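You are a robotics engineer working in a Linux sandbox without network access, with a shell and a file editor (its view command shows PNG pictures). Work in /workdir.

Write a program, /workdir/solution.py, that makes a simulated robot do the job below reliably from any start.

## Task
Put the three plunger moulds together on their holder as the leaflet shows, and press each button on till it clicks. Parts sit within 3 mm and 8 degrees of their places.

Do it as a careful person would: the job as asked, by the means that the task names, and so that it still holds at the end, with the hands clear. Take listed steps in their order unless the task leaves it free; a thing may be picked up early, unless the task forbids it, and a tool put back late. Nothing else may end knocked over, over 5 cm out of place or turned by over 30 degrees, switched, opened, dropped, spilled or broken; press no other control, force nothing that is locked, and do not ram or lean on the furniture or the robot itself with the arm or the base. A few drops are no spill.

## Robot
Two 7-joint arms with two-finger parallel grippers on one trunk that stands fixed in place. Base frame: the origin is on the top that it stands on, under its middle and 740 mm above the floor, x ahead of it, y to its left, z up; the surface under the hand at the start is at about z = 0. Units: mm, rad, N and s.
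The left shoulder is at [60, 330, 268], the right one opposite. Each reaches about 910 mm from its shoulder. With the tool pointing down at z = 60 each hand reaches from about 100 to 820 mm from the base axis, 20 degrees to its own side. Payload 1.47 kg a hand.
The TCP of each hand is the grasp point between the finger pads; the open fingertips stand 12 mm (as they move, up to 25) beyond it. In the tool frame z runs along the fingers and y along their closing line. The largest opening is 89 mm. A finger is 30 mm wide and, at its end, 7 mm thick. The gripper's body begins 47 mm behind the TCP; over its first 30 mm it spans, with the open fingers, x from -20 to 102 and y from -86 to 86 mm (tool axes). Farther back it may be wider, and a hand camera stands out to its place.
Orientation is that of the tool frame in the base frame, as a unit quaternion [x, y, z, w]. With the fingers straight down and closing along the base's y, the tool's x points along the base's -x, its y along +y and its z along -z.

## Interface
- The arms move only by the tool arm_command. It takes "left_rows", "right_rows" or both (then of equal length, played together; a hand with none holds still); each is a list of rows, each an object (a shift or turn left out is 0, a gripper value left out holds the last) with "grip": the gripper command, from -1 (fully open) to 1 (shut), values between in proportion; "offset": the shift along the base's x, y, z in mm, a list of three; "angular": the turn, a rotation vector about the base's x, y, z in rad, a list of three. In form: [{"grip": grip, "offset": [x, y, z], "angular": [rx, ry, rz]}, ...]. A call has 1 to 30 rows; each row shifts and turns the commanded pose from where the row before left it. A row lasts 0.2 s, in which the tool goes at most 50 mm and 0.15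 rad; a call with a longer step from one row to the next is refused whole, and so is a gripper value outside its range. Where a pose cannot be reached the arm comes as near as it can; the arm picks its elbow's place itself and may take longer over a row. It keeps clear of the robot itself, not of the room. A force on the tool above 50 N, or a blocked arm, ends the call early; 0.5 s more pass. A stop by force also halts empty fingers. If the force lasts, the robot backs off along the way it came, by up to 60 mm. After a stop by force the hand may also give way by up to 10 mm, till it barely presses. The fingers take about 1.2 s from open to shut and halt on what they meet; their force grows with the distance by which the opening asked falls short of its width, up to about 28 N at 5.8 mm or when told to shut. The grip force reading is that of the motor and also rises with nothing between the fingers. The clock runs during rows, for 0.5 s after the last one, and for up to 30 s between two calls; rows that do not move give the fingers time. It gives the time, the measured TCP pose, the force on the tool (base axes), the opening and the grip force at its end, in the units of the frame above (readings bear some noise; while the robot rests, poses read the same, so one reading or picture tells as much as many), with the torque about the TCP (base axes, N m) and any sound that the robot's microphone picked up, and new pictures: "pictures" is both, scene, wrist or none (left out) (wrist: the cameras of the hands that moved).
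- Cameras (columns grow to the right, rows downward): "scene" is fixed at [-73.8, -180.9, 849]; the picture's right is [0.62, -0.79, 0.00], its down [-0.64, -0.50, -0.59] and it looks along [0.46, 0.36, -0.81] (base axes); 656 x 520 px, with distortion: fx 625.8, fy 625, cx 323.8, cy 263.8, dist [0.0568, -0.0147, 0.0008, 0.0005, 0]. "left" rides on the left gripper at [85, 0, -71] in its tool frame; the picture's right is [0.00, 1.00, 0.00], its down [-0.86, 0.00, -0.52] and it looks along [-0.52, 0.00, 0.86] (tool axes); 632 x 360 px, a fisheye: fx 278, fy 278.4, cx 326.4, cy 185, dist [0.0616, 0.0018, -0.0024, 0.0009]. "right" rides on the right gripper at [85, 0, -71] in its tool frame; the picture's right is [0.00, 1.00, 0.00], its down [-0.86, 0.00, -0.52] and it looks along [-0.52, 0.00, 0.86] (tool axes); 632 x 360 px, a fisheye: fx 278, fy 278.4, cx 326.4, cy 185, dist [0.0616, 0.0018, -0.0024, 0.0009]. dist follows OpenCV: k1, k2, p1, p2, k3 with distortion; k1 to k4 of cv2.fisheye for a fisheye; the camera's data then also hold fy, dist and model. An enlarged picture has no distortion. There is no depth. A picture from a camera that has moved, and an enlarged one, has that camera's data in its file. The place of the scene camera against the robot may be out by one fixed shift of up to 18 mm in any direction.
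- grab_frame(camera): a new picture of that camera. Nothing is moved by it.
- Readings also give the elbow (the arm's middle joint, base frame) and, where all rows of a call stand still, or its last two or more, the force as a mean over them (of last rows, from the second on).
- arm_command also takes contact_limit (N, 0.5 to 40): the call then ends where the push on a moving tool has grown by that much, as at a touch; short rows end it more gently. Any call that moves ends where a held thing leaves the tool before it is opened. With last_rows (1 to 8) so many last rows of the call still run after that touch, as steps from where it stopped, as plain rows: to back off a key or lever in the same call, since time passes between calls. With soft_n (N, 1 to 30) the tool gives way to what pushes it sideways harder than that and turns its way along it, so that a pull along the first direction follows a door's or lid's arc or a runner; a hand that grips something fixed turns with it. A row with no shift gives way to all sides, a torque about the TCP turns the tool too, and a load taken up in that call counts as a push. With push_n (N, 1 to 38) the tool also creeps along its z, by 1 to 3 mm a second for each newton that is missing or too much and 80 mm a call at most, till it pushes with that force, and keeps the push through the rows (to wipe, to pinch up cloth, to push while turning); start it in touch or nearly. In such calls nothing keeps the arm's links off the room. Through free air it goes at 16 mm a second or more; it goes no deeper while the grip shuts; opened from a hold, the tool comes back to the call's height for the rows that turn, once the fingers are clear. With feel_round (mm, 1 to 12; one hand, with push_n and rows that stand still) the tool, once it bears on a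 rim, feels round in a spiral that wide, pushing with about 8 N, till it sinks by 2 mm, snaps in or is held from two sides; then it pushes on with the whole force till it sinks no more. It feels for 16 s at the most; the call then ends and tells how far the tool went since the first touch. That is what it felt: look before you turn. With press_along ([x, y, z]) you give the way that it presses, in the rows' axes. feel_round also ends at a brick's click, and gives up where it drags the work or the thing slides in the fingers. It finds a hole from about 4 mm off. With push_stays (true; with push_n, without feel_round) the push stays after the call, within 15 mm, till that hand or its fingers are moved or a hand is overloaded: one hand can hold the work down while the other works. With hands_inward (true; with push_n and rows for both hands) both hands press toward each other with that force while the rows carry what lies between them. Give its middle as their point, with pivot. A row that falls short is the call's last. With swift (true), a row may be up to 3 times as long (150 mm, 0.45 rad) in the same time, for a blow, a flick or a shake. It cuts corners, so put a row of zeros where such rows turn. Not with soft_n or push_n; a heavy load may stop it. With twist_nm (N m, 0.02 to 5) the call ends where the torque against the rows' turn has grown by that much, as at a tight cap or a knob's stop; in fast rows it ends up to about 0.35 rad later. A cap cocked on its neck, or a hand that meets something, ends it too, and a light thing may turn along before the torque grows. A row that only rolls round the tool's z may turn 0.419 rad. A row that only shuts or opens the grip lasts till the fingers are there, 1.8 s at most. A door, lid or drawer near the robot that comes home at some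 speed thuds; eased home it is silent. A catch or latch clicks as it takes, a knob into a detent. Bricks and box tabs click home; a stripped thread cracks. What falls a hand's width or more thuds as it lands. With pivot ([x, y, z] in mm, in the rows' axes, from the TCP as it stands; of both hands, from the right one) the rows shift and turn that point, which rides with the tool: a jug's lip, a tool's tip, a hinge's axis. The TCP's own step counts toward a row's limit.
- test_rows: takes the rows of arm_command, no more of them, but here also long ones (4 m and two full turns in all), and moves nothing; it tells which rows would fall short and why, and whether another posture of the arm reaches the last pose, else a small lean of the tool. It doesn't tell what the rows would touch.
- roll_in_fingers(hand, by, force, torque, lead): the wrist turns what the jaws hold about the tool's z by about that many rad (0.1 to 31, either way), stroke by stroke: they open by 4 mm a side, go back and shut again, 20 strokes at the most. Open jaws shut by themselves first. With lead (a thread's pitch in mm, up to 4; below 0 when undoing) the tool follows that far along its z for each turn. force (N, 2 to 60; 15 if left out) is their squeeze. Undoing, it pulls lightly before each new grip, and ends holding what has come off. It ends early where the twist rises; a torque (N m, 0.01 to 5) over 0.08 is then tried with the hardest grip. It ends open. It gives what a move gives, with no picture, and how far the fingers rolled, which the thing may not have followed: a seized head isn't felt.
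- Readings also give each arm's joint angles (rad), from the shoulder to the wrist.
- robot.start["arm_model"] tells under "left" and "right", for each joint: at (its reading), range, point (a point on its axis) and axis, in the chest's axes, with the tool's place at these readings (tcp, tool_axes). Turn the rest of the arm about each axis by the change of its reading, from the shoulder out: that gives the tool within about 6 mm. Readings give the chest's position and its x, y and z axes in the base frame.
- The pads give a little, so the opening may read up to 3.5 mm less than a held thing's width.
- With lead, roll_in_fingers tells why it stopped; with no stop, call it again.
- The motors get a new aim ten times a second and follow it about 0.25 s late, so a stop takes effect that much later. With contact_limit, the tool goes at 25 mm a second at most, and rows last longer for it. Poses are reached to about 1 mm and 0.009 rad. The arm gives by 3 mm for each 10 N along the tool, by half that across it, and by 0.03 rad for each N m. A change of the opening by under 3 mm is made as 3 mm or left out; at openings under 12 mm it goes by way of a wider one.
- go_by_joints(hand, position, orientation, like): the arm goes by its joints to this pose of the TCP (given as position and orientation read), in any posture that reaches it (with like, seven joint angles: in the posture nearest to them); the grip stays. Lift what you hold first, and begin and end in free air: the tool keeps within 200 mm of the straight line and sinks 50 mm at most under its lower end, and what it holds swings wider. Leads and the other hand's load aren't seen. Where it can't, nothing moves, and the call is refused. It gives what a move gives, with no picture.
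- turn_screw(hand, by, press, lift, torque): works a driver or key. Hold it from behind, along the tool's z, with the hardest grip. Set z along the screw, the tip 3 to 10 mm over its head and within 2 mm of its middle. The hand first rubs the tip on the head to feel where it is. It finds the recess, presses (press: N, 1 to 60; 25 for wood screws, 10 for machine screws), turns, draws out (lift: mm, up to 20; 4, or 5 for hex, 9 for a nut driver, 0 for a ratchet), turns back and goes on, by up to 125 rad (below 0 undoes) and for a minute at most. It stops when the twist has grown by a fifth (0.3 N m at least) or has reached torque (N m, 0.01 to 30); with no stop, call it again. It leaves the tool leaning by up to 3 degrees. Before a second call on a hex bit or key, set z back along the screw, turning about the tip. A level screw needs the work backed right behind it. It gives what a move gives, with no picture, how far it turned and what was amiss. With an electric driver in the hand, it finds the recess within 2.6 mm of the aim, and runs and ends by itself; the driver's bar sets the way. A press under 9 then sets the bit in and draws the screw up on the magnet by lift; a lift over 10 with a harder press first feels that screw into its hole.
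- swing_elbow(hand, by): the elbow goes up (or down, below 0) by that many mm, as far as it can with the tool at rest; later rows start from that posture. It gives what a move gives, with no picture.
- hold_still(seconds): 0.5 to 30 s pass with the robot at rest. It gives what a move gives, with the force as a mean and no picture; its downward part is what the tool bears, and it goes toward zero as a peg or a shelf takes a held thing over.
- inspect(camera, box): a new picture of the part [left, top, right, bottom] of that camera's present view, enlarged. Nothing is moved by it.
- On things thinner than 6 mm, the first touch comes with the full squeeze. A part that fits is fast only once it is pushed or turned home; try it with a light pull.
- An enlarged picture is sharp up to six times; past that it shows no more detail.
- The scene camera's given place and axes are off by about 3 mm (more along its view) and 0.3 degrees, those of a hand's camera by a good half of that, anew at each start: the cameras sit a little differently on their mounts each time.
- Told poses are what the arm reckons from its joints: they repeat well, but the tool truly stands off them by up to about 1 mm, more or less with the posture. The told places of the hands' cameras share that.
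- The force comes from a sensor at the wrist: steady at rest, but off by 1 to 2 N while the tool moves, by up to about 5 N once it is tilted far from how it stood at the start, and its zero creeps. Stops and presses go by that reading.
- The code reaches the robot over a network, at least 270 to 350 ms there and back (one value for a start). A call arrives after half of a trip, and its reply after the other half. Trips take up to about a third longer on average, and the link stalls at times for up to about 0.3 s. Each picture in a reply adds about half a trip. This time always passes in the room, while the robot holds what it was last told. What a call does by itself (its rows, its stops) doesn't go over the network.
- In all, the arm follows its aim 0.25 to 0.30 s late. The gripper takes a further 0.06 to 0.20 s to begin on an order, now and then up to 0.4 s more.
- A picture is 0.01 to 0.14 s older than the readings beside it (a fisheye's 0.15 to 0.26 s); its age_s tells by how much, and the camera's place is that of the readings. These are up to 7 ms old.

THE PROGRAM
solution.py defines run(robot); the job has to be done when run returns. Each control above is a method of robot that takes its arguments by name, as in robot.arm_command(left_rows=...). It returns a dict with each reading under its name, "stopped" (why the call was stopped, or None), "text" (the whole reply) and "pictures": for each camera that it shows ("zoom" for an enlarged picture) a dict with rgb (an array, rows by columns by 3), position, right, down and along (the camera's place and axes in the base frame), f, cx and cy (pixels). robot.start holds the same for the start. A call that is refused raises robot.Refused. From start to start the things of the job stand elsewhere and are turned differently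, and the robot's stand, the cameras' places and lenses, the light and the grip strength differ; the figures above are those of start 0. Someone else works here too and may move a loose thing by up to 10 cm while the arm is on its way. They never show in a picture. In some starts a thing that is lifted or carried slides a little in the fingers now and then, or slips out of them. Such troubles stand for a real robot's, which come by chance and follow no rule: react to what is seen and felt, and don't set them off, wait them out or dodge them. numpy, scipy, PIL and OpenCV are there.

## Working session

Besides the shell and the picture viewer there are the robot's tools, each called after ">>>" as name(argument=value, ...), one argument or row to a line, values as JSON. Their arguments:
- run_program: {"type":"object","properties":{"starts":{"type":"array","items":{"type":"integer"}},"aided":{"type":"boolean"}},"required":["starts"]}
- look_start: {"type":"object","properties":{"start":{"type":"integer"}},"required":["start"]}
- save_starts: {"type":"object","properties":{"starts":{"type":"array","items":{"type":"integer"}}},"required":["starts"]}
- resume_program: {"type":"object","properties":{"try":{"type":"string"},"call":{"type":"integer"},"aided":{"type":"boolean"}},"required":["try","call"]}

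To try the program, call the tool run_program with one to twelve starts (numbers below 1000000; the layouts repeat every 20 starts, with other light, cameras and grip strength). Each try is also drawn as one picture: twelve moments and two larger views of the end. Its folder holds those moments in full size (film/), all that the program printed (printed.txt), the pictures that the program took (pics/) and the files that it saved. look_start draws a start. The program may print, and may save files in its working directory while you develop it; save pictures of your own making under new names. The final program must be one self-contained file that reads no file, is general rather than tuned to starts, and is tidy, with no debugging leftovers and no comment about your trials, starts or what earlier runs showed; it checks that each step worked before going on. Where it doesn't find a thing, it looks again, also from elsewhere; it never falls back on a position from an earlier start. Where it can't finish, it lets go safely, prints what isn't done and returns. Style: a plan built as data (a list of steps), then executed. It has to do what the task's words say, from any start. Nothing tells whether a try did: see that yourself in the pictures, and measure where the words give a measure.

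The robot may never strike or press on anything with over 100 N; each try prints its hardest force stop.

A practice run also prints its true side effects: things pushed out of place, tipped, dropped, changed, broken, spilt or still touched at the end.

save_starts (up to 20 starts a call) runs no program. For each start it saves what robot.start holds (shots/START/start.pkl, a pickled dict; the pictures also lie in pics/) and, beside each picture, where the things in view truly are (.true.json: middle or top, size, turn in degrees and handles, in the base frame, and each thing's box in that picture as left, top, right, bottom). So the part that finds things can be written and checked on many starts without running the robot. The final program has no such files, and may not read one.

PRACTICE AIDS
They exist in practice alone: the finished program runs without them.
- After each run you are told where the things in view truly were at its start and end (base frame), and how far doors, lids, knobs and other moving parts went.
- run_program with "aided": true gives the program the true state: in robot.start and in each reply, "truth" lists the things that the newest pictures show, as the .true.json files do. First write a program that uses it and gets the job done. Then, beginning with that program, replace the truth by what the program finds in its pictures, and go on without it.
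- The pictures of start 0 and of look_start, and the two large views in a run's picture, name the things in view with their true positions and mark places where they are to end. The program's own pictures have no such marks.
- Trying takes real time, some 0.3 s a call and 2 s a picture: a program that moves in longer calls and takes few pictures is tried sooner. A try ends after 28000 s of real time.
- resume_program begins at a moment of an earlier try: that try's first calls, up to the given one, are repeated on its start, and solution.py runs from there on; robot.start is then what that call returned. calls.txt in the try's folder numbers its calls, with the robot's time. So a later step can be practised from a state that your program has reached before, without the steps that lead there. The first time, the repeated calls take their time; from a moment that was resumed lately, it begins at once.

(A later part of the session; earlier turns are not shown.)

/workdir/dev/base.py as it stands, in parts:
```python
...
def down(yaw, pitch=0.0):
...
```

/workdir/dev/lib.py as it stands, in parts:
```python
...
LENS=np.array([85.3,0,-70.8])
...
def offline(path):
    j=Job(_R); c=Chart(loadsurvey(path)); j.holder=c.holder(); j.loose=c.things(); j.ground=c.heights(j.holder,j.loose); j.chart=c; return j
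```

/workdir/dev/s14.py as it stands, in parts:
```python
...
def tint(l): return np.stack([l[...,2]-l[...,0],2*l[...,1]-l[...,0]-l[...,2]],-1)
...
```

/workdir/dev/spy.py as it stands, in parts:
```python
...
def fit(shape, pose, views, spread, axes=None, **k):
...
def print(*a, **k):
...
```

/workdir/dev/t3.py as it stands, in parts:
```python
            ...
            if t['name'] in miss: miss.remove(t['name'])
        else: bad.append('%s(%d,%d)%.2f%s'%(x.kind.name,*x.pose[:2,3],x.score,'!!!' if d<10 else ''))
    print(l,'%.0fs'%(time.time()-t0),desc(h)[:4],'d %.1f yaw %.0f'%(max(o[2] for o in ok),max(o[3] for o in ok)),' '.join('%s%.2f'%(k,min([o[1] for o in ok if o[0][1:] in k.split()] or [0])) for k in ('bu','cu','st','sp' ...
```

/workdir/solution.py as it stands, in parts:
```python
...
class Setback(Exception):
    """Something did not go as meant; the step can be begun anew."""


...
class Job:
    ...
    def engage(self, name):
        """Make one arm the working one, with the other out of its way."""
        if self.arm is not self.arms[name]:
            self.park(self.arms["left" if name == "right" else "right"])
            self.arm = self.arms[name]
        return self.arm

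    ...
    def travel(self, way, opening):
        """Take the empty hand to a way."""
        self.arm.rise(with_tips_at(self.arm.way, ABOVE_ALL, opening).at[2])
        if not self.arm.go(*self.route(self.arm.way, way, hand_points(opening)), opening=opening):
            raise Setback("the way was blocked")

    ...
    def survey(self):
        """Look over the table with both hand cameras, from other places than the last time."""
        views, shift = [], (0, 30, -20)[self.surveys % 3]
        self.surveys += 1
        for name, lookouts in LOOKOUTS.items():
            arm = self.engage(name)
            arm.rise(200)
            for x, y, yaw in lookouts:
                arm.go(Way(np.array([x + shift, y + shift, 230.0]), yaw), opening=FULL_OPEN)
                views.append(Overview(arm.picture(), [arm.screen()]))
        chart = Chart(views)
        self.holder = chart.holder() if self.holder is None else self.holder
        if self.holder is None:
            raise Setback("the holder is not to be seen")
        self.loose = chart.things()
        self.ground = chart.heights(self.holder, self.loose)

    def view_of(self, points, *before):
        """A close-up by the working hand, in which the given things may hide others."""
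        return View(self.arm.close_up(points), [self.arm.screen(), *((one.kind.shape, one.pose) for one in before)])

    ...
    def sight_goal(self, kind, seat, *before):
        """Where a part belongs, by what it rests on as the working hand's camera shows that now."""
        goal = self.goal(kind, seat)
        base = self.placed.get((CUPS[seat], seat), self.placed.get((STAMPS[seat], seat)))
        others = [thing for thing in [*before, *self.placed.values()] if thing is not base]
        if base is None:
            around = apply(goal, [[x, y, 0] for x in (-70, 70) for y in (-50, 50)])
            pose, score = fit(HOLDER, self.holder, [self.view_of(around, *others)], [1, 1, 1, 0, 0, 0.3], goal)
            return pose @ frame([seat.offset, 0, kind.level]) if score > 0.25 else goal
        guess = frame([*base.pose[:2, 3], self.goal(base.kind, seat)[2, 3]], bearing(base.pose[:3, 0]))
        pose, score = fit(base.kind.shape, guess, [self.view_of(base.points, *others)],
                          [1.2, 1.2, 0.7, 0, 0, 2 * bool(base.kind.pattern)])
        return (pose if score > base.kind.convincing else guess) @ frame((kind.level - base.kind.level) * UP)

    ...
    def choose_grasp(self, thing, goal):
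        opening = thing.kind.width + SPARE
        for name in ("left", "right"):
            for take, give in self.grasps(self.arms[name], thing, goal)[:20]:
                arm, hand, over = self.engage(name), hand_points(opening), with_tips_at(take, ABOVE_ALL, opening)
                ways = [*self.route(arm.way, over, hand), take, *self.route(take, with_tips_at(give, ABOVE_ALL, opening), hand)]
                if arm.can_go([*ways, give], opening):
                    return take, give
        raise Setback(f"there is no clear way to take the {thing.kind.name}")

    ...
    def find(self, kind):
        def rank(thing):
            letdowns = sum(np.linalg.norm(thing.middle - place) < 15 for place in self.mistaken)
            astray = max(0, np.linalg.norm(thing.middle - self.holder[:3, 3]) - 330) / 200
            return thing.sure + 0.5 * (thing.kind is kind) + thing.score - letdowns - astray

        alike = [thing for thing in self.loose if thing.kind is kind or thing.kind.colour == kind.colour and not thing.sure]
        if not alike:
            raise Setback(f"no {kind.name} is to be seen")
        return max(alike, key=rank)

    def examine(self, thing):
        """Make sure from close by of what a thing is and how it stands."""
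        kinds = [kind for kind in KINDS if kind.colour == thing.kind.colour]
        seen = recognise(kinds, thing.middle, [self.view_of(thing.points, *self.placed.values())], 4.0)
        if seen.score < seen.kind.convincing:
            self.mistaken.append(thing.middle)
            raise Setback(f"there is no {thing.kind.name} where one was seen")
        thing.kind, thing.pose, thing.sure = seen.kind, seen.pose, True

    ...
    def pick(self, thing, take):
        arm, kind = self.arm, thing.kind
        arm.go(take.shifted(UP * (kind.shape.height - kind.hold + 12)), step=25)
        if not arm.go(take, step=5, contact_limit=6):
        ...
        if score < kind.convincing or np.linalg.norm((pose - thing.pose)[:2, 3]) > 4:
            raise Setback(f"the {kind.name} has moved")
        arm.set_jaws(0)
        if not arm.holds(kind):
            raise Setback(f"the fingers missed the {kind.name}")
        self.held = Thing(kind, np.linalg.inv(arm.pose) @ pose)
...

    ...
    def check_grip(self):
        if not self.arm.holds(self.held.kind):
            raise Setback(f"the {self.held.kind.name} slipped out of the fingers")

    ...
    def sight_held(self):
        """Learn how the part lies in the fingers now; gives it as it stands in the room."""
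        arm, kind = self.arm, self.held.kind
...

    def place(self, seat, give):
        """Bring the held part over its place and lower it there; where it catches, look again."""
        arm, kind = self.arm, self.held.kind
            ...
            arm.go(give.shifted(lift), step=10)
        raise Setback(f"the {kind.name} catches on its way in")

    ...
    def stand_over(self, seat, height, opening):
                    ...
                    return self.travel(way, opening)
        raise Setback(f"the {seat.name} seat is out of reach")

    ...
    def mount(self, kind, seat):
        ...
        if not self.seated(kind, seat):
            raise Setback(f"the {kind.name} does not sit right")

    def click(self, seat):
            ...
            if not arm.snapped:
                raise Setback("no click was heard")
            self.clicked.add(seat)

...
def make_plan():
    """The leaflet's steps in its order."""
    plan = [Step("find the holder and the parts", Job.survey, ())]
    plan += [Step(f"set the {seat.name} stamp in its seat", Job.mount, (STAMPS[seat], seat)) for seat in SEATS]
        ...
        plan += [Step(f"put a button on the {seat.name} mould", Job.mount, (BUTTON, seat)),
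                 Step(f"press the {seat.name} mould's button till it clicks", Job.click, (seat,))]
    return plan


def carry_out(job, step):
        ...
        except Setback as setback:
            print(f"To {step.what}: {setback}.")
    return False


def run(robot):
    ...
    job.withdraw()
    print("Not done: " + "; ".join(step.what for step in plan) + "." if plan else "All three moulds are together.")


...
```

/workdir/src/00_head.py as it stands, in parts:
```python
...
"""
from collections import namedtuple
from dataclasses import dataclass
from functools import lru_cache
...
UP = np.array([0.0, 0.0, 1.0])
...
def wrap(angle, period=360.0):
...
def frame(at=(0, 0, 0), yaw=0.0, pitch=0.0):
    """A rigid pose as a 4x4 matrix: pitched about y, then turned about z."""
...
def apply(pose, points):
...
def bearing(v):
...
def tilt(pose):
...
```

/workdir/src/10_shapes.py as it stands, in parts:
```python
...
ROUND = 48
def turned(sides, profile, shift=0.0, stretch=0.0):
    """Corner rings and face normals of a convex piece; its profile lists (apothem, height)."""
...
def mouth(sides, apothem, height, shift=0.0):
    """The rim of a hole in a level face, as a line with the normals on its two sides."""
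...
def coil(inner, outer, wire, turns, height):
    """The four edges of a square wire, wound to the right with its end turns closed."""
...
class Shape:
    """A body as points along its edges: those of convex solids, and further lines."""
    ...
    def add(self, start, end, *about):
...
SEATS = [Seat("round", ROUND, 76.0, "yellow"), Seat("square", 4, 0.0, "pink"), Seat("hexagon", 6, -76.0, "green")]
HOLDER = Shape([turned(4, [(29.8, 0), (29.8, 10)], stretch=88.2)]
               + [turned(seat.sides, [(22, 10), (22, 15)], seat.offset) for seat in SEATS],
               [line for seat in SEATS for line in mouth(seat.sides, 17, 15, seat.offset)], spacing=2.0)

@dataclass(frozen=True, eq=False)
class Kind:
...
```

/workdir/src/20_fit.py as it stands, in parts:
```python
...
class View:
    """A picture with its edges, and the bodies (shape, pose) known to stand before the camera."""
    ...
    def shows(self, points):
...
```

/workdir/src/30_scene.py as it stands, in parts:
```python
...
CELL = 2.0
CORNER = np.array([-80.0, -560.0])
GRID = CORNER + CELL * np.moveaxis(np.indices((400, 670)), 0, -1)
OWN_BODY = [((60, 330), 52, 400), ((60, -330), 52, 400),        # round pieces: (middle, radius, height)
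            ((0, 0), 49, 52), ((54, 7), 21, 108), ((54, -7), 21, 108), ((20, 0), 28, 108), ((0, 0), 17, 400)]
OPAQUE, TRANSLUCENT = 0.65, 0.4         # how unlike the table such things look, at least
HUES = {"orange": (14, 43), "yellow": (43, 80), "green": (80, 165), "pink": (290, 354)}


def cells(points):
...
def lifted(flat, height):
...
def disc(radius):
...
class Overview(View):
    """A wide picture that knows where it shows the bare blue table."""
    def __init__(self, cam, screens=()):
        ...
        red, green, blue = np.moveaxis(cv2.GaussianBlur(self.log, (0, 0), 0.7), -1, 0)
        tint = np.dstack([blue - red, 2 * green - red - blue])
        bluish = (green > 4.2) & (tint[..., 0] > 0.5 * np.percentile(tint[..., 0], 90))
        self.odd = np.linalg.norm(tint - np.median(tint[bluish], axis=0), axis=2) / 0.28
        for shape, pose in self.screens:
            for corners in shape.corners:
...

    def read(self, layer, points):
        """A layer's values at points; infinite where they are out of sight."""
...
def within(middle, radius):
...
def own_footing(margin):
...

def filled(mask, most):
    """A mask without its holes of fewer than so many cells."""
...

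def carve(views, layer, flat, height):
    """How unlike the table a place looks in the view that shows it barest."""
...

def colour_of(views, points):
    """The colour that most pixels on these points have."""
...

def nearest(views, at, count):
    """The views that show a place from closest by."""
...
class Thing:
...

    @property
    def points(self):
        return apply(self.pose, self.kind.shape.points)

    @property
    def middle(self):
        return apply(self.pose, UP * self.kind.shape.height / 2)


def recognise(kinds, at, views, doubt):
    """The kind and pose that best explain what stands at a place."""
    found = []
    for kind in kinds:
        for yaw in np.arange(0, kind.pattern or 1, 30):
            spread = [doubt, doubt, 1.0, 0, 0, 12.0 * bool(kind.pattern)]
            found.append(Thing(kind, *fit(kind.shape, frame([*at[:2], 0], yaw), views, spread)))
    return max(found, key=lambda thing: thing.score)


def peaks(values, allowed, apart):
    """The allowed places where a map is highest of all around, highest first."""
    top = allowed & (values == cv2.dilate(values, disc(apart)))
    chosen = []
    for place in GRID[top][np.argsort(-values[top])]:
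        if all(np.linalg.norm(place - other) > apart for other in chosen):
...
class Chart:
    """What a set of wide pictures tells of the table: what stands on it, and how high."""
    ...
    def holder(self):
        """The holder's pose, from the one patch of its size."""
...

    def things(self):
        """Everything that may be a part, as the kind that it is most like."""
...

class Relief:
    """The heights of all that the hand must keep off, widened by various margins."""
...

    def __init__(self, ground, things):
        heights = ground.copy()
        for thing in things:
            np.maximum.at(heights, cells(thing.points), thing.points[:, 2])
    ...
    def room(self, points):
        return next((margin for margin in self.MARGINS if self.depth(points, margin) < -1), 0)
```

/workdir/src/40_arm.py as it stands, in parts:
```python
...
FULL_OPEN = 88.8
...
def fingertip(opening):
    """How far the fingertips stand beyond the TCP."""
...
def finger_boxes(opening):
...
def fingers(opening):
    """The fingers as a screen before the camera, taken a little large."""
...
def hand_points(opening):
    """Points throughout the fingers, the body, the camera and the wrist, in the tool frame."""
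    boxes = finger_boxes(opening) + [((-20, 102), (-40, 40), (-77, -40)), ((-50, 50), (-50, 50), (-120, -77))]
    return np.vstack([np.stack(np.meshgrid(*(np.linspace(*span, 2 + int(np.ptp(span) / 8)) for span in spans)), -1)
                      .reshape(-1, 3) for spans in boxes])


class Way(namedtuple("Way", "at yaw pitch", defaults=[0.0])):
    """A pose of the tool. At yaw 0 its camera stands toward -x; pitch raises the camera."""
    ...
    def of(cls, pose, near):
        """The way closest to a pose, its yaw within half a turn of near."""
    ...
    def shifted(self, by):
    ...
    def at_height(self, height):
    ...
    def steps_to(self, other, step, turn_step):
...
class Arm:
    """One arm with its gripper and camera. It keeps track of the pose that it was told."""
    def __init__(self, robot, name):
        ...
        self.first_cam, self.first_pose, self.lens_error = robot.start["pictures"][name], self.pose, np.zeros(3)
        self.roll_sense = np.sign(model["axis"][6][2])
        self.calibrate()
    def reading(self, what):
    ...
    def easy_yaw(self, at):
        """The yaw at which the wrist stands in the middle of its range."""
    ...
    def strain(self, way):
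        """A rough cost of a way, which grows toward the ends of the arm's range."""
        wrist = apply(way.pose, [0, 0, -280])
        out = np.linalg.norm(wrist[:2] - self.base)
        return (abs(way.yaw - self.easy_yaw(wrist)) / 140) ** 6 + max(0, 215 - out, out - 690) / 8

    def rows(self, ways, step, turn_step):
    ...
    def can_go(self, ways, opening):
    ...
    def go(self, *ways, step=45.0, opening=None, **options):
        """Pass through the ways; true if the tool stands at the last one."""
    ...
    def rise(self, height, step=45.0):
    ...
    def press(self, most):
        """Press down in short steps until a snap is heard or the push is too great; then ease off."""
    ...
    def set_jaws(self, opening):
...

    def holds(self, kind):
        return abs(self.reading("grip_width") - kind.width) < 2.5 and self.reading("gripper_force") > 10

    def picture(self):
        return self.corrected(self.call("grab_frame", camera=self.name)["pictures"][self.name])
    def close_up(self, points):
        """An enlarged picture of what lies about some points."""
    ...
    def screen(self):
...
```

```bash
cd /workdir && cp -r src /tmp/src_015 && python - <<'E'
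def sub(f,a,b):
    s=open(f).read(); assert s.count(a)==1,(f,a,s.count(a)); open(f,'w').write(s.replace(a,b))
def between(f,a,b,new):
    s=open(f).read(); i=s.index(a); k=s.index(b,i) if b else len(s); open(f,'w').write(s[:i]+new+s[k:])
sub('src/00_head.py','from collections import namedtuple','from collections import Counter, namedtuple')
f='src/10_shapes.py'
between(f,'@dataclass(frozen=True, eq=False)',None,'''def resting(shape, lean, core, roll=0.0):
    """A toppled shape's pose on the table, with the point of its axis at height core over the origin."""
    pose = frame(pitch=lean) @ frame(-core * UP, roll)
    return frame(-UP * apply(pose, shape.points)[:, 2].min()) @ pose


@dataclass(frozen=True, eq=False)
class Kind:
    """A sort of part: how it looks, how it is held, and where it sits in its mould."""
    name: str
    colour: str
    shape: Shape
    rests: list             # the poses in which it may lie after a fall
    convincing: float       # least score of its shape in a close-up
    hold: float             # height of the fingertips over its underside
    level: float            # height of its underside in the finished mould
    entry: float            # height of its underside where it first meets the mould
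    period: float = 0.0     # turn after which it fits its place again; 0 if any turn will do
    pattern: float = 0.0    # turn after which it looks the same again
    rod: float = 0.0        # thickness of the rod by which it is held, if it has one


def stamp_for(seat):
    period = 360 / seat.sides * (seat.sides < ROUND)
    shape = Shape([turned(seat.sides, [(14.2, 0), (15, 0.8), (15, 10), (13, 12)]),
                   turned(ROUND, [(4, 12), (4, 62), (2.5, 64)])])
    return Kind(seat.name + " stamp", "white", shape, [resting(shape, 102, 7)], 0.38,
                hold=32.0, level=10.0, entry=15.0, period=period, pattern=period, rod=8.0)


def cup_for(seat):
    period = 360 / seat.sides * (seat.sides < ROUND)
    shape = Shape([turned(seat.sides, [(18.7, 0), (18.7, 25)]), turned(ROUND, [(9.05, 25), (9.05, 30)])],
                  mouth(ROUND, 4.75, 30))
    return Kind(seat.name + " cup", seat.colour, shape, [resting(shape, lean, 13) for lean in (90, 180)], 0.48,
                hold=8.0, level=15.0, entry=74.0, period=period, pattern=period)


def spring():
    shape = Shape(lines=coil(6.02, 6.74, 1.05, 8, 20), spacing=2.5)
    return Kind("spring", "steel", shape, [resting(shape, 90, 10, roll) for roll in (0, 180)], 0.41,
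                hold=6.0, level=45.0, entry=74.0, pattern=360.0)


def button():
    shape = Shape([turned(ROUND, [(7.9, 0), (11.25, 7.3), (11.85, 12.4), (10.75, 15.9)])])
    return Kind("button", "orange", shape, [resting(shape, lean, 9) for lean in (65, 88, 180)], 0.7,
                hold=4.0, level=66.0, entry=74.0)


STAMPS = {seat: stamp_for(seat) for seat in SEATS}
CUPS = {seat: cup_for(seat) for seat in SEATS}
SPRING, BUTTON = spring(), button()
KINDS = [*STAMPS.values(), *CUPS.values(), SPRING, BUTTON]


''')
f='src/30_scene.py'
sub(f,'''HUES = {"orange": (14, 43), "yellow": (43, 80), "green": (80, 165), "pink": (290, 354)}
''','''WHITE = -0.36 - 0.04j                   # the tint of white against the table's
HUES = {"green": (70, 120), "yellow": (120, 148), "orange": (148, 178), "pink": (220, 280)}     # as seen from white
''')
sub(f,'''        tint = np.dstack([blue - red, 2 * green - red - blue])
        bluish = (green > 4.2) & (tint[..., 0] > 0.5 * np.percentile(tint[..., 0], 90))
        self.odd = np.linalg.norm(tint - np.median(tint[bluish], axis=0), axis=2) / 0.28
''','''        self.tint = (blue - red) + 1j * (2 * green - red - blue)
        bluish = self.tint[(green > 4.2) & (self.tint.real >= 0.5 * np.percentile(self.tint.real, 90))]
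        self.odd = np.abs(self.tint - complex(np.median(bluish.real), np.median(bluish.imag))) / 0.28
''')
between(f,'def colour_of','def nearest','''def colour_at(views, place, radius):
    """The colour of most of a patch, judged against the table around it."""
    patch, around = lifted(GRID[within(place, radius)], 8.0), lifted(GRID[within(place, 45)], 0.0)
    tints = [[]]
    for view in views:
        bare = around[view.read(view.odd, around) < 1]
        if len(bare):
            tints.append(view.read(view.tint, patch) - view.read(view.tint, bare).mean() - WHITE)
    tints = np.concatenate(tints)
    hue, pale = np.angle(tints, deg=True) % 360, np.abs(tints) < 0.25
    votes = {name: np.sum((hue > low) & (hue < high) & ~pale) for name, (low, high) in HUES.items()}
    votes["white"] = 0.6 * pale.sum()
    return max(votes, key=votes.get) if max(votes.values()) > 0.2 * len(tints) else None


''')
sub(f,'''        return apply(self.pose, UP * self.kind.shape.height / 2)
''','''        return apply(self.pose, UP * self.kind.shape.height / 2)

    @property
    def lean(self):
        """How far it is from standing. A spring stands on either end."""
        return abs(wrap(tilt(self.pose), 180 if self.kind is SPRING else 360))

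    @property
    def upright(self):
        return tilt(self.pose) < 25

    @property
    def likely(self):
        return self.sure or self.score > (0.45 if self.kind is SPRING else 0.3)

    def moved(self, motion):
        return Thing(self.kind, motion @ self.pose)
''')
between(f,'def recognise','def peaks','''def recognise(kinds, at, views, toppled=False):
    """The kind and pose that best explain what stands, or lies, at a place."""
    found = []
    for kind in kinds:
        for rest in kind.rests if toppled else [np.eye(4)]:
            pattern = kind.pattern if abs(rest[2, 2]) > 0.9 else 360
            for yaw in np.arange(0, pattern or 1, 30):
                spread = [4, 4, 1, 0, 0, 12 * bool(pattern)]
                found.append(Thing(kind, *fit(kind.shape, frame([*at[:2], 0], yaw) @ rest, views, spread)))
    return max(found, key=lambda thing: thing.score)


''')
between(f,'    def things(self):','class Relief','''    def things(self, holder):
        """Everything that may be a part, as the kind that it is most like."""
        on_table = ndimage.uniform_filter(self.covered.astype(float), round(120 / CELL)) < 0.65
        on_table &= (GRID[..., 0] > 0) & ~own_footing(8) & within(holder[:3, 3], 480) & (beyond(holder) > 3)
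        return self.solid_things(on_table) + self.springs(on_table)

    def solid_things(self, on_table):
        found = []
        depth = ndimage.gaussian_filter(ndimage.distance_transform_edt(self.covered & on_table) * CELL, 1.0)
        for place in peaks(depth, (depth > 4.5) & (self.depth < 26), 14):
            views = nearest(self.views, [*place, 10], 2)
            colour = colour_at(views, place, 0.8 * depth[cells(place)])
            kinds = [kind for kind in KINDS if kind.colour == colour]
            if kinds:
                thing = recognise(kinds, place, views)
                found.append(thing if thing.likely else Thing(thing.kind, frame([*place, 0]), thing.score))
        return found

    def springs(self, on_table):
        """A spring is too fine for its shape to show: it is a small speckled spot with bare table around."""
        solid = ndimage.distance_transform_edt(self.depth < 10) * CELL < 14
        busy = ndimage.gaussian_filter(np.minimum(carve(self.views, "busy", GRID, 8.0), 1.6) * ~solid, 1.3)
        glassy = cv2.morphologyEx((self.veiled & ~solid).astype(np.uint8), cv2.MORPH_OPEN, disc(16)) > 0
        found = []
        for place in peaks(busy, on_table & ~glassy & (busy > 0.85), 14):
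            alone = np.mean(busy[within(place, 24) & ~within(place, 15)] < 0.6)
            found.append(Thing(SPRING, frame([*place, 0]), alone ** 2 * (busy[cells(place)] - 0.7)))
        return found

    def clutter(self, holder, things):
        """How high all but the given things may stand. What is broad, like a leaflet, slopes back."""
        other = cv2.morphologyEx(self.veiled.astype(np.uint8), cv2.MORPH_OPEN, disc(4)) > 0
        other &= (beyond(holder) > 14) & ~own_footing(14) & ~footprint(things)
        broad = ndimage.distance_transform_edt(self.depth < 50) * CELL < 72
        behind = GRID[..., 0] - np.maximum.accumulate(np.where(self.covered, CORNER[0], GRID[..., 0]), axis=0)
        limit = np.where(broad, 15 + 2 * behind, 95)
        heights = np.zeros(other.shape, np.float32)
        for height in np.arange(10.0, 271.0, 10.0):
            heights[other] = height
            other &= limit > height
            other[other] = carve(self.views, "odd", GRID[other], height) > TRANSLUCENT
        return cv2.morphologyEx(heights, cv2.MORPH_CLOSE, disc(14))


''')
sub(f,'''def filled(mask, most):''','''def beyond(holder):
    """How far each cell lies outside the holder."""
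    local = np.abs(apply(np.linalg.inv(holder), lifted(GRID, 0))) - HOLDER.points.max(axis=0)
    return local[:, :2].max(axis=1).reshape(GRID.shape[:2])


def footprint(things):
    """The cells under and close around some things."""
    under = np.zeros(GRID.shape[:2], np.uint8)
    for thing in things:
        cv2.fillConvexPoly(under, cv2.convexHull(np.column_stack(cells(thing.points)[::-1]).astype(np.int32)), 1)
    return cv2.dilate(under, disc(10)) > 0


def filled(mask, most):''')
sub(f,'''    def __init__(self, ground, things):
        heights = ground.copy()
''','''    def __init__(self, clutter, holder, things):
        heights = np.maximum(clutter, HOLDER.height * (beyond(holder) < 0))
        for middle, radius, height in OWN_BODY:
            heights[within(middle, radius)] = height
''')
sub(f,'''        return next((margin for margin in self.MARGINS if self.depth(points, margin) < -1), 0)
''','''        return next((margin for margin in self.MARGINS if self.depth(points, margin) < -1), 0)

    def bare_spots(self, near):
        """The roomiest bare places close to a point."""
        room = ndimage.distance_transform_edt(self.wide[4] == 0) * CELL * (within(near, 280) & (GRID[..., 0] > 200))
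        return peaks(room, room > 30, 50)[:6]
''')
f='src/40_arm.py'
sub(f,'''    boxes = finger_boxes(opening) + [((-20, 102), (-40, 40), (-77, -40)), ((-50, 50), (-50, 50), (-120, -77))]
    return np.vstack([np.stack(np.meshgrid(*(np.linspace(*span, 2 + int(np.ptp(span) / 8)) for span in spans)), -1)
                      .reshape(-1, 3) for spans in boxes])
''','''    boxes = finger_boxes(opening) + [((-20, 102), (-40, 40), (-77, -40))]
    hand = [np.stack(np.meshgrid(*(np.linspace(*span, 2 + int(np.ptp(span) / 8)) for span in spans)), -1).reshape(-1, 3)
            for spans in boxes]
    wrist, _ = turned(24, [(40 if back < 150 else 50, -back) for back in range(85, 300, 12)])
    return np.vstack(hand + wrist)
''')
sub(f,'''        wrist = apply(way.pose, [0, 0, -280])
        out = np.linalg.norm(wrist[:2] - self.base)
        return (abs(way.yaw - self.easy_yaw(wrist)) / 140) ** 6 + max(0, 215 - out, out - 690) / 8
''','''        wrist = apply(way.pose, [0, 0, -280])
        out = np.linalg.norm(wrist[:2] - self.base)
        return (abs(way.yaw - self.easy_yaw(wrist)) / 140) ** 6 + max(0, 275 - out, out - 690) / 10
''')
between(f,'    def holds(self, kind):','    def picture','')
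sub(f,'''    @property
    def snapped(self):''','''    @property
    def laden(self):
        return self.reading("grip_width") > 4 and self.reading("gripper_force") > 10

    @property
    def snapped(self):''')
sub(f,'''        self.roll_sense = np.sign''','''        self.parked = None
        self.roll_sense = np.sign''') if 0 else None
E
cat > src/45_grasps.py <<'E'
# ---------------------------------------------------------------- planning grasps and routes

SPARE = 16.0        # opening beyond a part's width
ABOVE_ALL = 100.0   # fingertips at this height clear all that stands on the table
OPEN_FROM = 260.0   # from this x on, the hand can turn freely

Grasp = namedtuple("Grasp", "price width take give aside")


def closings(thing):
    """The yaws at which the fingers can close on a thing, each with its width there."""
    kind = thing.kind
    if abs(thing.pose[2, 2]) > 0.8:
        yaws = bearing(thing.pose[:3, 0]) + 90 + np.arange(0, 360, 15 if kind.rod or not kind.period else kind.period)
    else:
        yaws = bearing(thing.pose[:3, 2]) + np.arange(0, 360, 180 if kind.rod else 90)
    return [(yaw, round(kind.rod or np.ptp(thing.points @ frame(yaw=yaw)[:3, 1]), 1)) for yaw in yaws]


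def grip_on(thing, yaw, pitch, width):
    """The way that has a thing between the pads."""
    way, tip = Way(np.zeros(3), yaw, pitch), fingertip(width)
    pad = apply(way.pose, [-15 * np.clip(pitch / 45, -1, 1), 0, tip])
    pad[2] = apply(way.pose, [[-15, 0, tip], [15, 0, tip]])[:, 2].min()
    waist = apply(thing.pose, UP * (thing.kind.hold + 5))
    waist[2] = waist[2] - 5 if thing.upright else 2.2
    return way.shifted(waist - pad)


def with_tips_at(way, height, opening):
    """A way moved up or down until its fingertips stand at a height."""
    return way.shifted(UP * (height - apply(way.pose, hand_points(opening))[:, 2].min()))


def way_onto(goal, held, yaw):
    """The way nearest to a yaw that sets a held thing on its goal."""
    back, period = np.linalg.inv(held.pose), held.kind.period
    off = yaw - Way.of(goal @ back, yaw).yaw
    way = Way.of(goal @ frame(yaw=off - wrap(off, period) if period else off) @ back, yaw)
    return way.shifted(goal[:3, 3] - (way.pose @ held.pose)[:3, 3])


def steps_out(start, end):
    """The ways between two others that keep the turning of the hand away from the robot's body."""
    return [way.shifted([OPEN_FROM - way.at[0], 0, 0]) for way in (start, end) if way.at[0] < OPEN_FROM]


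def route(relief, start, end, points, clearance=10):
    """Ways from start to end, high enough for the given points of the tool frame; none if blocked."""
    near = np.linalg.norm((end.at - start.at)[:2]) < 25 and abs(end.yaw - start.yaw) < 20
    corners = [start, *([] if near else steps_out(start, end)), end]
    passed = [way for one, other in zip(corners, corners[1:]) for way in [one, *one.steps_to(other, 8, 5)]]
    for margin in (12, 4):
        height = max(way.at[2] + relief.depth(apply(way.pose, points), margin) + clearance for way in passed)
        if height < 340:
            return [way.at_height(max(height, start.at[2], end.at[2])) for way in corners] + [end]
    return []


class Planner:
    """Prices one arm's ways to take and to give a thing, by the room for its hand and by its strain."""

    def __init__(self, arm, relief):
        self.arm, self.relief = arm, relief

    def cost(self, way, width):
        room = self.relief.room(apply(way.pose, hand_points(width + SPARE)))
        return self.arm.strain(way) + (12 / room - 0.6 if room else np.inf)

    def yaws_at(self, at):
        return self.arm.easy_yaw(at) + np.arange(-135, 136, 30)

    def takes(self, thing, failed):
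        """The ways to take a thing, as (price, width, way)."""
        easy = self.arm.easy_yaw(thing.middle)
        for yaw, width in closings(thing):
            for pitch in (0, 15, 30, 45, -15) if thing.upright else (-25, -15, 0, 45, 60):
                way = grip_on(thing, easy + wrap(yaw - easy), pitch, width)
                hidden = self.relief.depth(np.linspace(apply(way.pose, LENS), thing.middle, 25)[:18], 4) > -4
                failures = sum(np.linalg.norm(other.at - way.at) < 25 and abs(other.yaw - way.yaw) < 20 for other in failed)
                price = (self.cost(way, width) + thing.upright * max(pitch, -2 * pitch) / 15
                         + abs(way.yaw - self.arm.way.yaw) / 400 + 3 * hidden + 2 * failures)
                if price < 12:
                    yield price, width, way

    def gives(self, held, width, goal):
        """The ways to set a held thing on its goal, as (price, way)."""
        ways = [way_onto(goal, held, yaw) for yaw in self.yaws_at(goal[:3, 3])]
        return [(self.cost(way, width), way) for way in ways]

    def set_downs(self, held, width, spots):
        """The ways to set a held thing on the table, as nearly upright as the hand allows, as (price, way)."""
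        pitch = min(range(-25, 71, 5), key=lambda pitch: held.moved(Way(np.zeros(3), 0, pitch).pose).lean)
        level = Way(np.zeros(3), 0, pitch).pose
        thing, hand = held.moved(level), apply(level, hand_points(width + SPARE))
        height = max(1 - thing.points[:, 2].min(), 2 - hand[:, 2].min())
        price = thing.lean / 8 + (height + thing.points[:, 2].min()) / 8
        ways = [Way(np.array([*spot, height]) - apply(frame(yaw=yaw), thing.middle * [1, 1, 0]), yaw, pitch)
                for spot in spots for yaw in self.yaws_at(spot)]
        return [(price + self.cost(way, width), way) for way in ways]

    def grasps(self, thing, failed, goal=None, spots=()):
        """The ways to bring a thing to its goal or else to one of some bare spots, the cheapest first."""
        found = []
        for price, width, take in self.takes(thing, failed):
            held = thing.moved(np.linalg.inv(take.pose))
            gives = self.set_downs(held, width, spots) if goal is None else self.gives(held, width, goal)
            grasps = [Grasp(price + extra + abs(give.yaw - take.yaw) / 200, width, take, give, goal is None)
                      for extra, give in gives]
            found += sorted(grasps, key=lambda grasp: grasp.price)[:1 if thing.upright else 3]
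        return sorted((grasp for grasp in found if grasp.price < 25), key=lambda grasp: grasp.price)


E
cat > src/50_job.py <<'E'
# ---------------------------------------------------------------- the job

LOOKOUTS = [(380, 290, -90), (300, 110, -90), (380, -60, -90), (300, -200, -90),        # x, y from the holder, yaw
            (380, -260, -270), (300, -110, -270), (380, 60, -270), (300, 210, -270)]


class Setback(Exception):
    """Something did not go as meant; the step can be begun anew."""


class Job:
    def __init__(self, robot):
        self.arms = {name: Arm(robot, name) for name in ("left", "right")}
        self.arm = self.arms["left"]
        self.holder = self.clutter = None
        self.surveys, self.charted = 0, False
        self.held, self.width = None, 0.0   # the part in the fingers, with its pose in the tool frame
        self.loose, self.placed = [], {}
        self.offered, self.clicked = set(), set()
        self.letdowns = []                  # places where a part was thought to be but was not got
        self.failed = []                    # ways in which a part could not be taken

    # moving about

    def engage(self, name):
        """Make one arm the working one, with the other out of its way."""
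        self.park(self.arms["left" if name == "right" else "right"])
        self.arm = self.arms[name]
        return self.arm

    def park(self, arm):
        """Take an arm aside from the work, held out so far that its elbow stays over its shoulder."""
        side = np.sign(arm.base[1])
        aside = -30 if self.holder is None else np.clip(side * (self.holder[1, 3] - arm.base[1]) + 600, -50, 280)
        at = np.array([*(arm.base + [np.sqrt(430 ** 2 - aside ** 2), side * aside]), 340])
        if np.linalg.norm(arm.way.at - at) > 20:
            self.soar(arm, Way(at, arm.easy_yaw(at)))

    @staticmethod
    def soar(arm, way, **options):
        """Take an empty hand to a way high over the table."""
        start = arm.way.at_height(max(arm.way.at[2], way.at[2]))
        arm.go(start, *steps_out(start, way), way, **options)

    def relief(self, without=None):
        others = [thing for thing in [*self.loose, *self.placed.values()] if thing.likely and thing is not without]
        return Relief(self.clutter * ~footprint([without] if without else []), self.holder, others)

    def follow(self, ways, **options):
        if not ways or not self.arm.go(*ways, **options):
            raise Setback("the way was blocked")

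    def approach(self, way, opening):
        """The route for the empty hand to a way."""
        return route(self.relief(), self.arm.way, way, hand_points(opening))

    def stand_over(self, seat, opening):
        """Bring an empty hand over a seat, upright."""
        at = self.goal(BUTTON, seat)[:3, 3]
        for name in self.arms:
            arm = self.engage(name)
            for off in np.roll([0, 45, -45], self.surveys):
                ways = self.approach(with_tips_at(Way(at, arm.easy_yaw(at) + off), ABOVE_ALL, opening), opening)
                if ways and arm.can_go(ways, opening):
                    return self.follow(ways, opening=opening)
        raise Setback(f"the {seat.name} seat is out of reach")

    # looking

    def look_around(self, middle, lookouts):
        """Wide pictures of the table about a y, from other places than the last time."""
        arm, views, shift = self.engage("left"), [], (0, 30, -20)[self.surveys % 3]
        for x, y, yaw in lookouts:
            at = np.array([x + shift, middle + y + shift, 230.0])
            self.soar(arm, Way(at, np.clip(yaw, arm.easy_yaw(at) - 120, arm.easy_yaw(at) + 120)), opening=FULL_OPEN)
            views.append(Overview(arm.picture(), [arm.screen()]))
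        return views

    def view_of(self, points, *before):
        """A close-up by the working hand, in which the given things may hide others."""
        return View(self.arm.close_up(points), [self.arm.screen(), *((one.kind.shape, one.pose) for one in before)])

    def goal(self, kind, seat):
        return self.holder @ frame([seat.offset, 0, kind.level])

    def sight_goal(self, kind, seat, held):
        """Where a part belongs, by what it rests on as the working hand's camera shows that now."""
        goal = self.goal(kind, seat)
        base = self.placed.get((CUPS[seat], seat), self.placed.get((STAMPS[seat], seat)))
        others = [thing for thing in [held, *self.placed.values()] if thing is not base]
        if base is None:
            around = apply(goal, [[x, y, 0] for x in (-70, 70) for y in (-50, 50)])
            pose, score = fit(HOLDER, self.holder, [self.view_of(around, *others)], [1, 1, 1, 0, 0, 0.3], goal)
            return pose @ frame([seat.offset, 0, kind.level]) if score > 0.25 else goal
        guess = frame([*base.pose[:2, 3], self.goal(base.kind, seat)[2, 3]], bearing(base.pose[:3, 0]))
        view = self.view_of(base.points, *others)
        pose, score = fit(base.kind.shape, guess, [view], [1.2, 1.2, 0.7, 0, 0, 2 * bool(base.kind.pattern)])
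        if score < 0.6 * base.kind.convincing and view.shows(base.points).mean() > 0.6:
            raise Setback(f"the {base.kind.name} is no longer in its place")
        return (pose if score > base.kind.convincing else guess) @ frame((kind.level - base.kind.level) * UP)

    def check_place(self, kind, seat):
        """Whether a part is at its place. It counts as placed if it sits right, and as loose if askew."""
        self.placed.pop((kind, seat), None)
        goal = self.goal(kind, seat)
        view = self.view_of(apply(goal, kind.shape.points), *self.placed.values())
        spread = [1.5, 1.5, 2, 2, 2, kind.pattern / 24]
        turns = (0, 90, 180, 270) if kind is SPRING else (0,)
        thing = Thing(kind, *max((fit(kind.shape, goal @ frame(yaw=turn), [view], spread, rounds=14) for turn in turns),
                                 key=lambda one: one[1]), sure=True)
        if thing.score < kind.convincing:
            return False
        off = np.linalg.inv(goal) @ thing.pose
        turned_by = abs(wrap(bearing(off[:3, 0]), kind.period)) if kind.period else 0
        if np.linalg.norm(off[:2, 3]) > 3.5 or abs(off[2, 3]) > 3.5 or max(tilt(off), turned_by) > 7:
            self.loose.append(thing)
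        else:
            self.placed[kind, seat] = thing
        return True

    def review(self, seat):
        """Look how far a mould is really built, from the top down."""
        kinds = [kind for kind in (BUTTON, SPRING, CUPS[seat], STAMPS[seat]) if (kind, seat) in self.offered]
        if kinds:
            self.stand_over(seat, 60)
        for kind in kinds:
            if self.check_place(kind, seat):
                break

    # fetching a part

    def find(self, kind):
        def rank(thing):
            letdowns = sum(np.linalg.norm((thing.middle - place)[:2]) < 15 for place in self.letdowns)
            astray = max(0, np.linalg.norm(thing.middle - self.holder[:3, 3]) - 330) / 300
            return thing.sure + 0.2 * (thing.kind is kind) + thing.score - 0.3 * letdowns - astray

        alike = [thing for thing in self.loose if thing.kind is kind or thing.kind.colour == kind.colour and not thing.sure]
        if not alike:
            raise Setback(f"no {kind.name} is to be seen")
        return max(alike, key=rank)

    def examine(self, thing):
        """Make sure from close by of what a thing is and how it stands or lies."""
        kinds, at = [kind for kind in KINDS if kind.colour == thing.kind.colour], thing.middle
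        seen = recognise(kinds, at, [self.view_of(thing.points, *self.placed.values())])
        if seen.score < 1.3 * seen.kind.convincing:
            reach = max(0.9 * thing.kind.shape.height, 22)
            around = [[at[0] + x, at[1] + y, 10] for x in (-reach, reach) for y in (-reach, reach)]
            lying = recognise(kinds, at, [self.view_of(around, *self.placed.values())], toppled=True)
            seen = max(seen, lying, key=lambda one: one.score)
        if seen.score < seen.kind.convincing:
            self.letdowns.append(at)
            raise Setback(f"there is no {thing.kind.name} where one was seen")
        thing.kind, thing.pose, thing.sure = seen.kind, seen.pose, True

    def choose_grasp(self, thing, goal):
        """The best grasp that an arm can carry out: for the goal, or failing that for a bare spot."""
        relief = self.relief(without=thing)
        for target in [goal, None] if thing.upright else [None]:
            spots = relief.bare_spots(self.holder[:3, 3]) if target is None else []
            offers = {name: Planner(arm, relief).grasps(thing, self.failed, target, spots) for name, arm in self.arms.items()}
            prices = {name: grasps[0].price + 2 * (name == "right") + (name != self.arm.name)
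                      for name, grasps in offers.items() if grasps}
            for name in sorted(prices, key=prices.get):
                arm = self.engage(name)
                for grasp in offers[name][:20]:
                    opening = grasp.width + SPARE
                    there = self.approach(with_tips_at(grasp.take, ABOVE_ALL, opening), opening)
                    onward = route(relief, grasp.take, with_tips_at(grasp.give, ABOVE_ALL, opening), hand_points(opening))
                    if there and onward and arm.can_go([*there, grasp.take, *onward, grasp.give], opening):
                        return grasp, there
        self.letdowns.append(thing.middle)
        raise Setback(f"there is no clear way to take the {thing.kind.name}")

    def fetch(self, kind, goal):
        """Take up a part of a kind, after a close look at it."""
        while not self.held:
            thing = self.find(kind)
            grasp, there = self.choose_grasp(thing, goal)
            self.failed.append(grasp.take)
            self.follow(there, opening=grasp.width + SPARE)
            if thing.sure:
                self.pick(thing, grasp)
            else:
                self.examine(thing)
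            self.failed.pop()
        return grasp

    def pick(self, thing, grasp):
        arm, kind = self.arm, thing.kind
        self.follow([with_tips_at(grasp.take, thing.points[:, 2].max() + 12, grasp.width + SPARE)], step=25)
        self.follow([grasp.take], step=5, contact_limit=6)
        pose, score = fit(kind.shape, thing.pose, [self.view_of(thing.points, *self.placed.values())],
                          [2, 2, 1, 0, 0, kind.pattern / 24 if thing.upright else 3])
        if score < 0.85 * kind.convincing or np.linalg.norm((pose - thing.pose)[:2, 3]) > 4:
            raise Setback(f"the {kind.name} has moved")
        arm.set_jaws(0)
        if not arm.laden or abs(arm.reading("grip_width") - grasp.width) > 4:
            raise Setback(f"the fingers missed the {kind.name}")
        self.held, self.width = Thing(kind, np.linalg.inv(arm.pose) @ pose), grasp.width
        self.held.pose[1, 3] -= 0.7 * apply(self.held.pose, UP * (kind.hold + 5))[1]
        self.loose.remove(thing)
        self.clutter *= ~footprint([thing])

    # putting it down

    def check_grip(self):
        if not self.arm.laden:
            raise Setback(f"the {self.held.kind.name} slipped out of the fingers")

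    def carry(self, way):
        """Bring the held part to a way, the last stretch gently from above."""
        load = np.vstack([hand_points(self.width), self.held.points])
        try:
            self.follow(route(self.relief(), self.arm.way, way.shifted(8 * UP), load, clearance=16), step=25)
            self.arm.go(way, step=4, contact_limit=4)
        finally:
            self.check_grip()

    def sight_held(self):
        """Learn how the part lies in the fingers now; gives it as it stands in the room."""
        arm, kind = self.arm, self.held.kind
        thing = self.held.moved(arm.pose)
        view, axes = self.view_of(thing.points), frame(apply(thing.pose, UP * (kind.hold + 10)), arm.way.yaw)
        for doubt in (1, 2, 3):
            spread = [2 * doubt, 0.7, 2.5 * doubt, 0, 3 * doubt, kind.pattern / 24 * doubt]
            pose, score = fit(kind.shape, thing.pose, [view], spread, axes, rounds=14)
            if score > kind.convincing:
                self.held.pose = np.linalg.inv(arm.pose) @ pose
                return Thing(kind, pose)
        raise Setback(f"the {kind.name} lies badly in the fingers")

    def insert(self, seat, give):
        """Bring the held part over its place and lower it there; where it catches, look again."""
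        arm, kind = self.arm, self.held.kind
        lift = UP * (kind.entry - kind.level + 8)
        self.carry(give.shifted(lift))
        self.offered.add((kind, seat))
        for _ in range(3):
            goal = self.sight_goal(kind, seat, self.sight_held())
            give = way_onto(goal, self.held, arm.way.yaw)
            arm.go(give.shifted(lift))
            arm.heard = ""
            arm.go(give.shifted(UP * (3 if kind is BUTTON else 1.2)), step=4, contact_limit=6)
            self.check_grip()
            if arm.pose[2, 3] < give.at[2] + 6:
                return
            arm.go(give.shifted(lift), step=10)
        raise Setback(f"the {kind.name} catches on its way in")

    def release(self):
        """Open the fingers and lift them clear."""
        opening = min(round(self.arm.reading("grip_width")) + 12, FULL_OPEN)
        self.arm.set_jaws(opening)
        self.held = None
        self.arm.rise(with_tips_at(self.arm.way, ABOVE_ALL, opening).at[2], step=20)

    def set_aside(self):
        """Set the held part on a bare spot; if none can be reached, on whatever lies below."""
        arm, relief = self.arm, self.relief()
        ways = Planner(arm, relief).set_downs(self.held, self.width, relief.bare_spots(self.holder[:3, 3]))
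        for price, way in sorted(ways, key=lambda one: one[0] + abs(one[1].yaw - arm.way.yaw) / 200)[:20]:
            there = route(relief, arm.way, way.shifted(40 * UP), hand_points(self.width))
            if price < np.inf and there and arm.can_go([*there, way], self.width):
                with suppress(Setback):
                    return self.carry(way)
            if not arm.laden:
                return
        arm.go(with_tips_at(arm.way, 2, self.width), step=5, contact_limit=3)

    # the steps of the plan

    def survey(self):
        """Learn where the holder and the loose parts are, and how far the moulds are built."""
        self.surveys += 1
        if self.holder is None:
            middle = (300, 190, 80)[self.surveys % 3]
            self.holder = Chart(self.look_around(middle, [one for one in LOOKOUTS if abs(one[1]) < 150])).holder()
        if self.holder is None:
            raise Setback("the holder is not to be seen")
        chart = Chart(self.look_around(self.holder[1, 3], LOOKOUTS))
        if not self.offered:
            self.holder = chart.holder()
        if self.holder is None:
            raise Setback("the holder is not to be seen")
        self.loose = chart.things(self.holder)
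        self.clutter = chart.clutter(self.holder, [thing for thing in self.loose if thing.likely])
        for seat in SEATS:
            self.review(seat)
        self.charted = True

    def mount(self, kind, seat):
        grasp = self.fetch(kind, self.goal(kind, seat))
        if grasp.aside:
            self.carry(grasp.give)
            self.release()
            raise Setback(f"the {kind.name} had to be set down anew first")
        self.insert(seat, grasp.give)
        if kind is BUTTON:
            if not self.arm.snapped:
                self.arm.press(most=11)
            self.clicked = self.clicked | {seat} if self.arm.snapped else self.clicked - {seat}
        self.release()
        self.check_place(kind, seat)
        if not self.is_mounted(kind, seat):
            raise Setback(f"the {kind.name} does not sit right")

    def click(self, seat):
        """Press a button on with the shut fingers."""
        self.stand_over(seat, 0)
        arm, top = self.arm, apply(self.placed[BUTTON, seat].pose, UP * BUTTON.shape.height)
        arm.go(with_tips_at(arm.way._replace(at=top), top[2] + 5, 0), step=5)
        arm.press(most=28)
        arm.rise(with_tips_at(arm.way, ABOVE_ALL, 0).at[2])
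        if not arm.snapped:
            raise Setback("no click was heard")
        self.clicked.add(seat)

    def is_charted(self):
        return self.charted

    def is_mounted(self, kind, seat):
        return (kind, seat) in self.placed

    def has_clicked(self, seat):
        return seat in self.clicked

    def let_go(self):
        """After a setback: free the hand, and no longer trust what was seen."""
        if self.held and self.arm.laden:
            self.set_aside()
        self.release()
        self.charted = False

    def withdraw(self):
        for arm in self.arms.values():
            self.park(arm)


# ---------------------------------------------------------------- the plan

ATTEMPTS = 8
Step = namedtuple("Step", "what do is_done arguments")


def make_plan():
    """The leaflet's steps in its order."""
    def mount(what, kind, seat):
        return Step(what.format(seat.name), Job.mount, Job.is_mounted, (kind, seat))

    plan = [Step("find the holder and the parts", Job.survey, Job.is_charted, ())]
    plan += [mount("set the {} stamp in its seat", STAMPS[seat], seat) for seat in SEATS]
    plan += [mount("put the {} cup over its stamp", CUPS[seat], seat) for seat in SEATS]
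    plan += [mount("put a spring on the {} mould", SPRING, seat) for seat in SEATS]
    for seat in SEATS:
        plan += [mount("put a button on the {} mould", BUTTON, seat),
                 Step(f"press the {seat.name} mould's button till it clicks", Job.click, Job.has_clicked, (seat,))]
    return plan


def run(robot):
    """Always do the first step that is not done, until none is left or one has failed too often."""
    job, plan, failures = Job(robot), make_plan(), Counter()
    while left := [step for step in plan if not step.is_done(job, *step.arguments)]:
        step = left[0]
        if failures[step] == ATTEMPTS:
            break
        try:
            step.do(job, *step.arguments)
        except Setback as setback:
            print(f"To {step.what}: {setback}.")
            failures[step] += 1
            job.let_go()
    job.withdraw()
    print("Not done: " + "; ".join(step.what for step in left) + "." if left else "All three moulds are together.")
E
sed -i 's/^from dataclasses import dataclass/from contextlib import suppress\nfrom dataclasses import dataclass/' src/00_head.py
sed -i 's/(0, 30, -20)\[self.surveys % 3\]/(-20, 0, 30)[self.surveys % 3]/' src/50_job.py
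python - <<'E'
s=open('/workdir/dev/lib.py').read()
s=s.replace("j.loose=c.things(); j.ground=c.heights(j.holder,j.loose)","j.loose=c.things(j.holder); j.clutter=c.clutter(j.holder,[t for t in j.loose if t.likely])")
open('/workdir/dev/lib.py','w').write(s)
E
cat > dev/s15.py <<'E'
from lib import *
from truth import load
from multiprocessing import Pool
cv2.setNumThreads(1)
def one(p):
    s=int(p.split('start')[1].split('/')[0]); t0=time.time(); j=offline(p); dt=time.time()-t0
    T=[t for t in load(s%20)[1] if t['name'].split()[-1] in('stamp','cup','spring','button')]
    used=set(); msg=[]; lo={}
    for t in T:
        n=t['name'].replace('mould ',''); c=[x for x in j.loose if np.linalg.norm((x.middle-t['centre'])[:2])<8]
        ok=[x for x in c if x.kind.name==n]; used|={id(x) for x in ok}
        if not ok: msg.append('MISS %s%s as %s'%(n,t['centre'][:2],[(x.kind.name,round(x.score,2)) for x in c]))
        else: lo[n.split()[-1]]=min(lo.get(n.split()[-1],9),ok[0].score)
    F=sorted([x for x in j.loose if id(x) not in used],key=lambda x:-x.score)
    return p.split('/')[-2]+' %.0fs '%dt+' '.join('%s%.2f'%(k[:2],v) for k,v in sorted(lo.items()))+' '+' '.join(msg)+' | %d false: '%len(F)+' '.join('%s(%d,%d)%.2f'%(x.kind.name[:3]+x.kind.name.split()[-1][:3],*x.middle[:2],x.score) for x in F[:3])
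for r in Pool(2).map(one,sorted(sum([glob.glob(f'/workdir/runs/{a}/survey1.pkl') for a in sys.argv[1:]],[]))): print(r)
E
cd dev && python s15.py '013*' '015*'
```

```text
Still running in the background as job /tmp/bash_jobs.1000/e7dc6b088eae (pid 5133).
```

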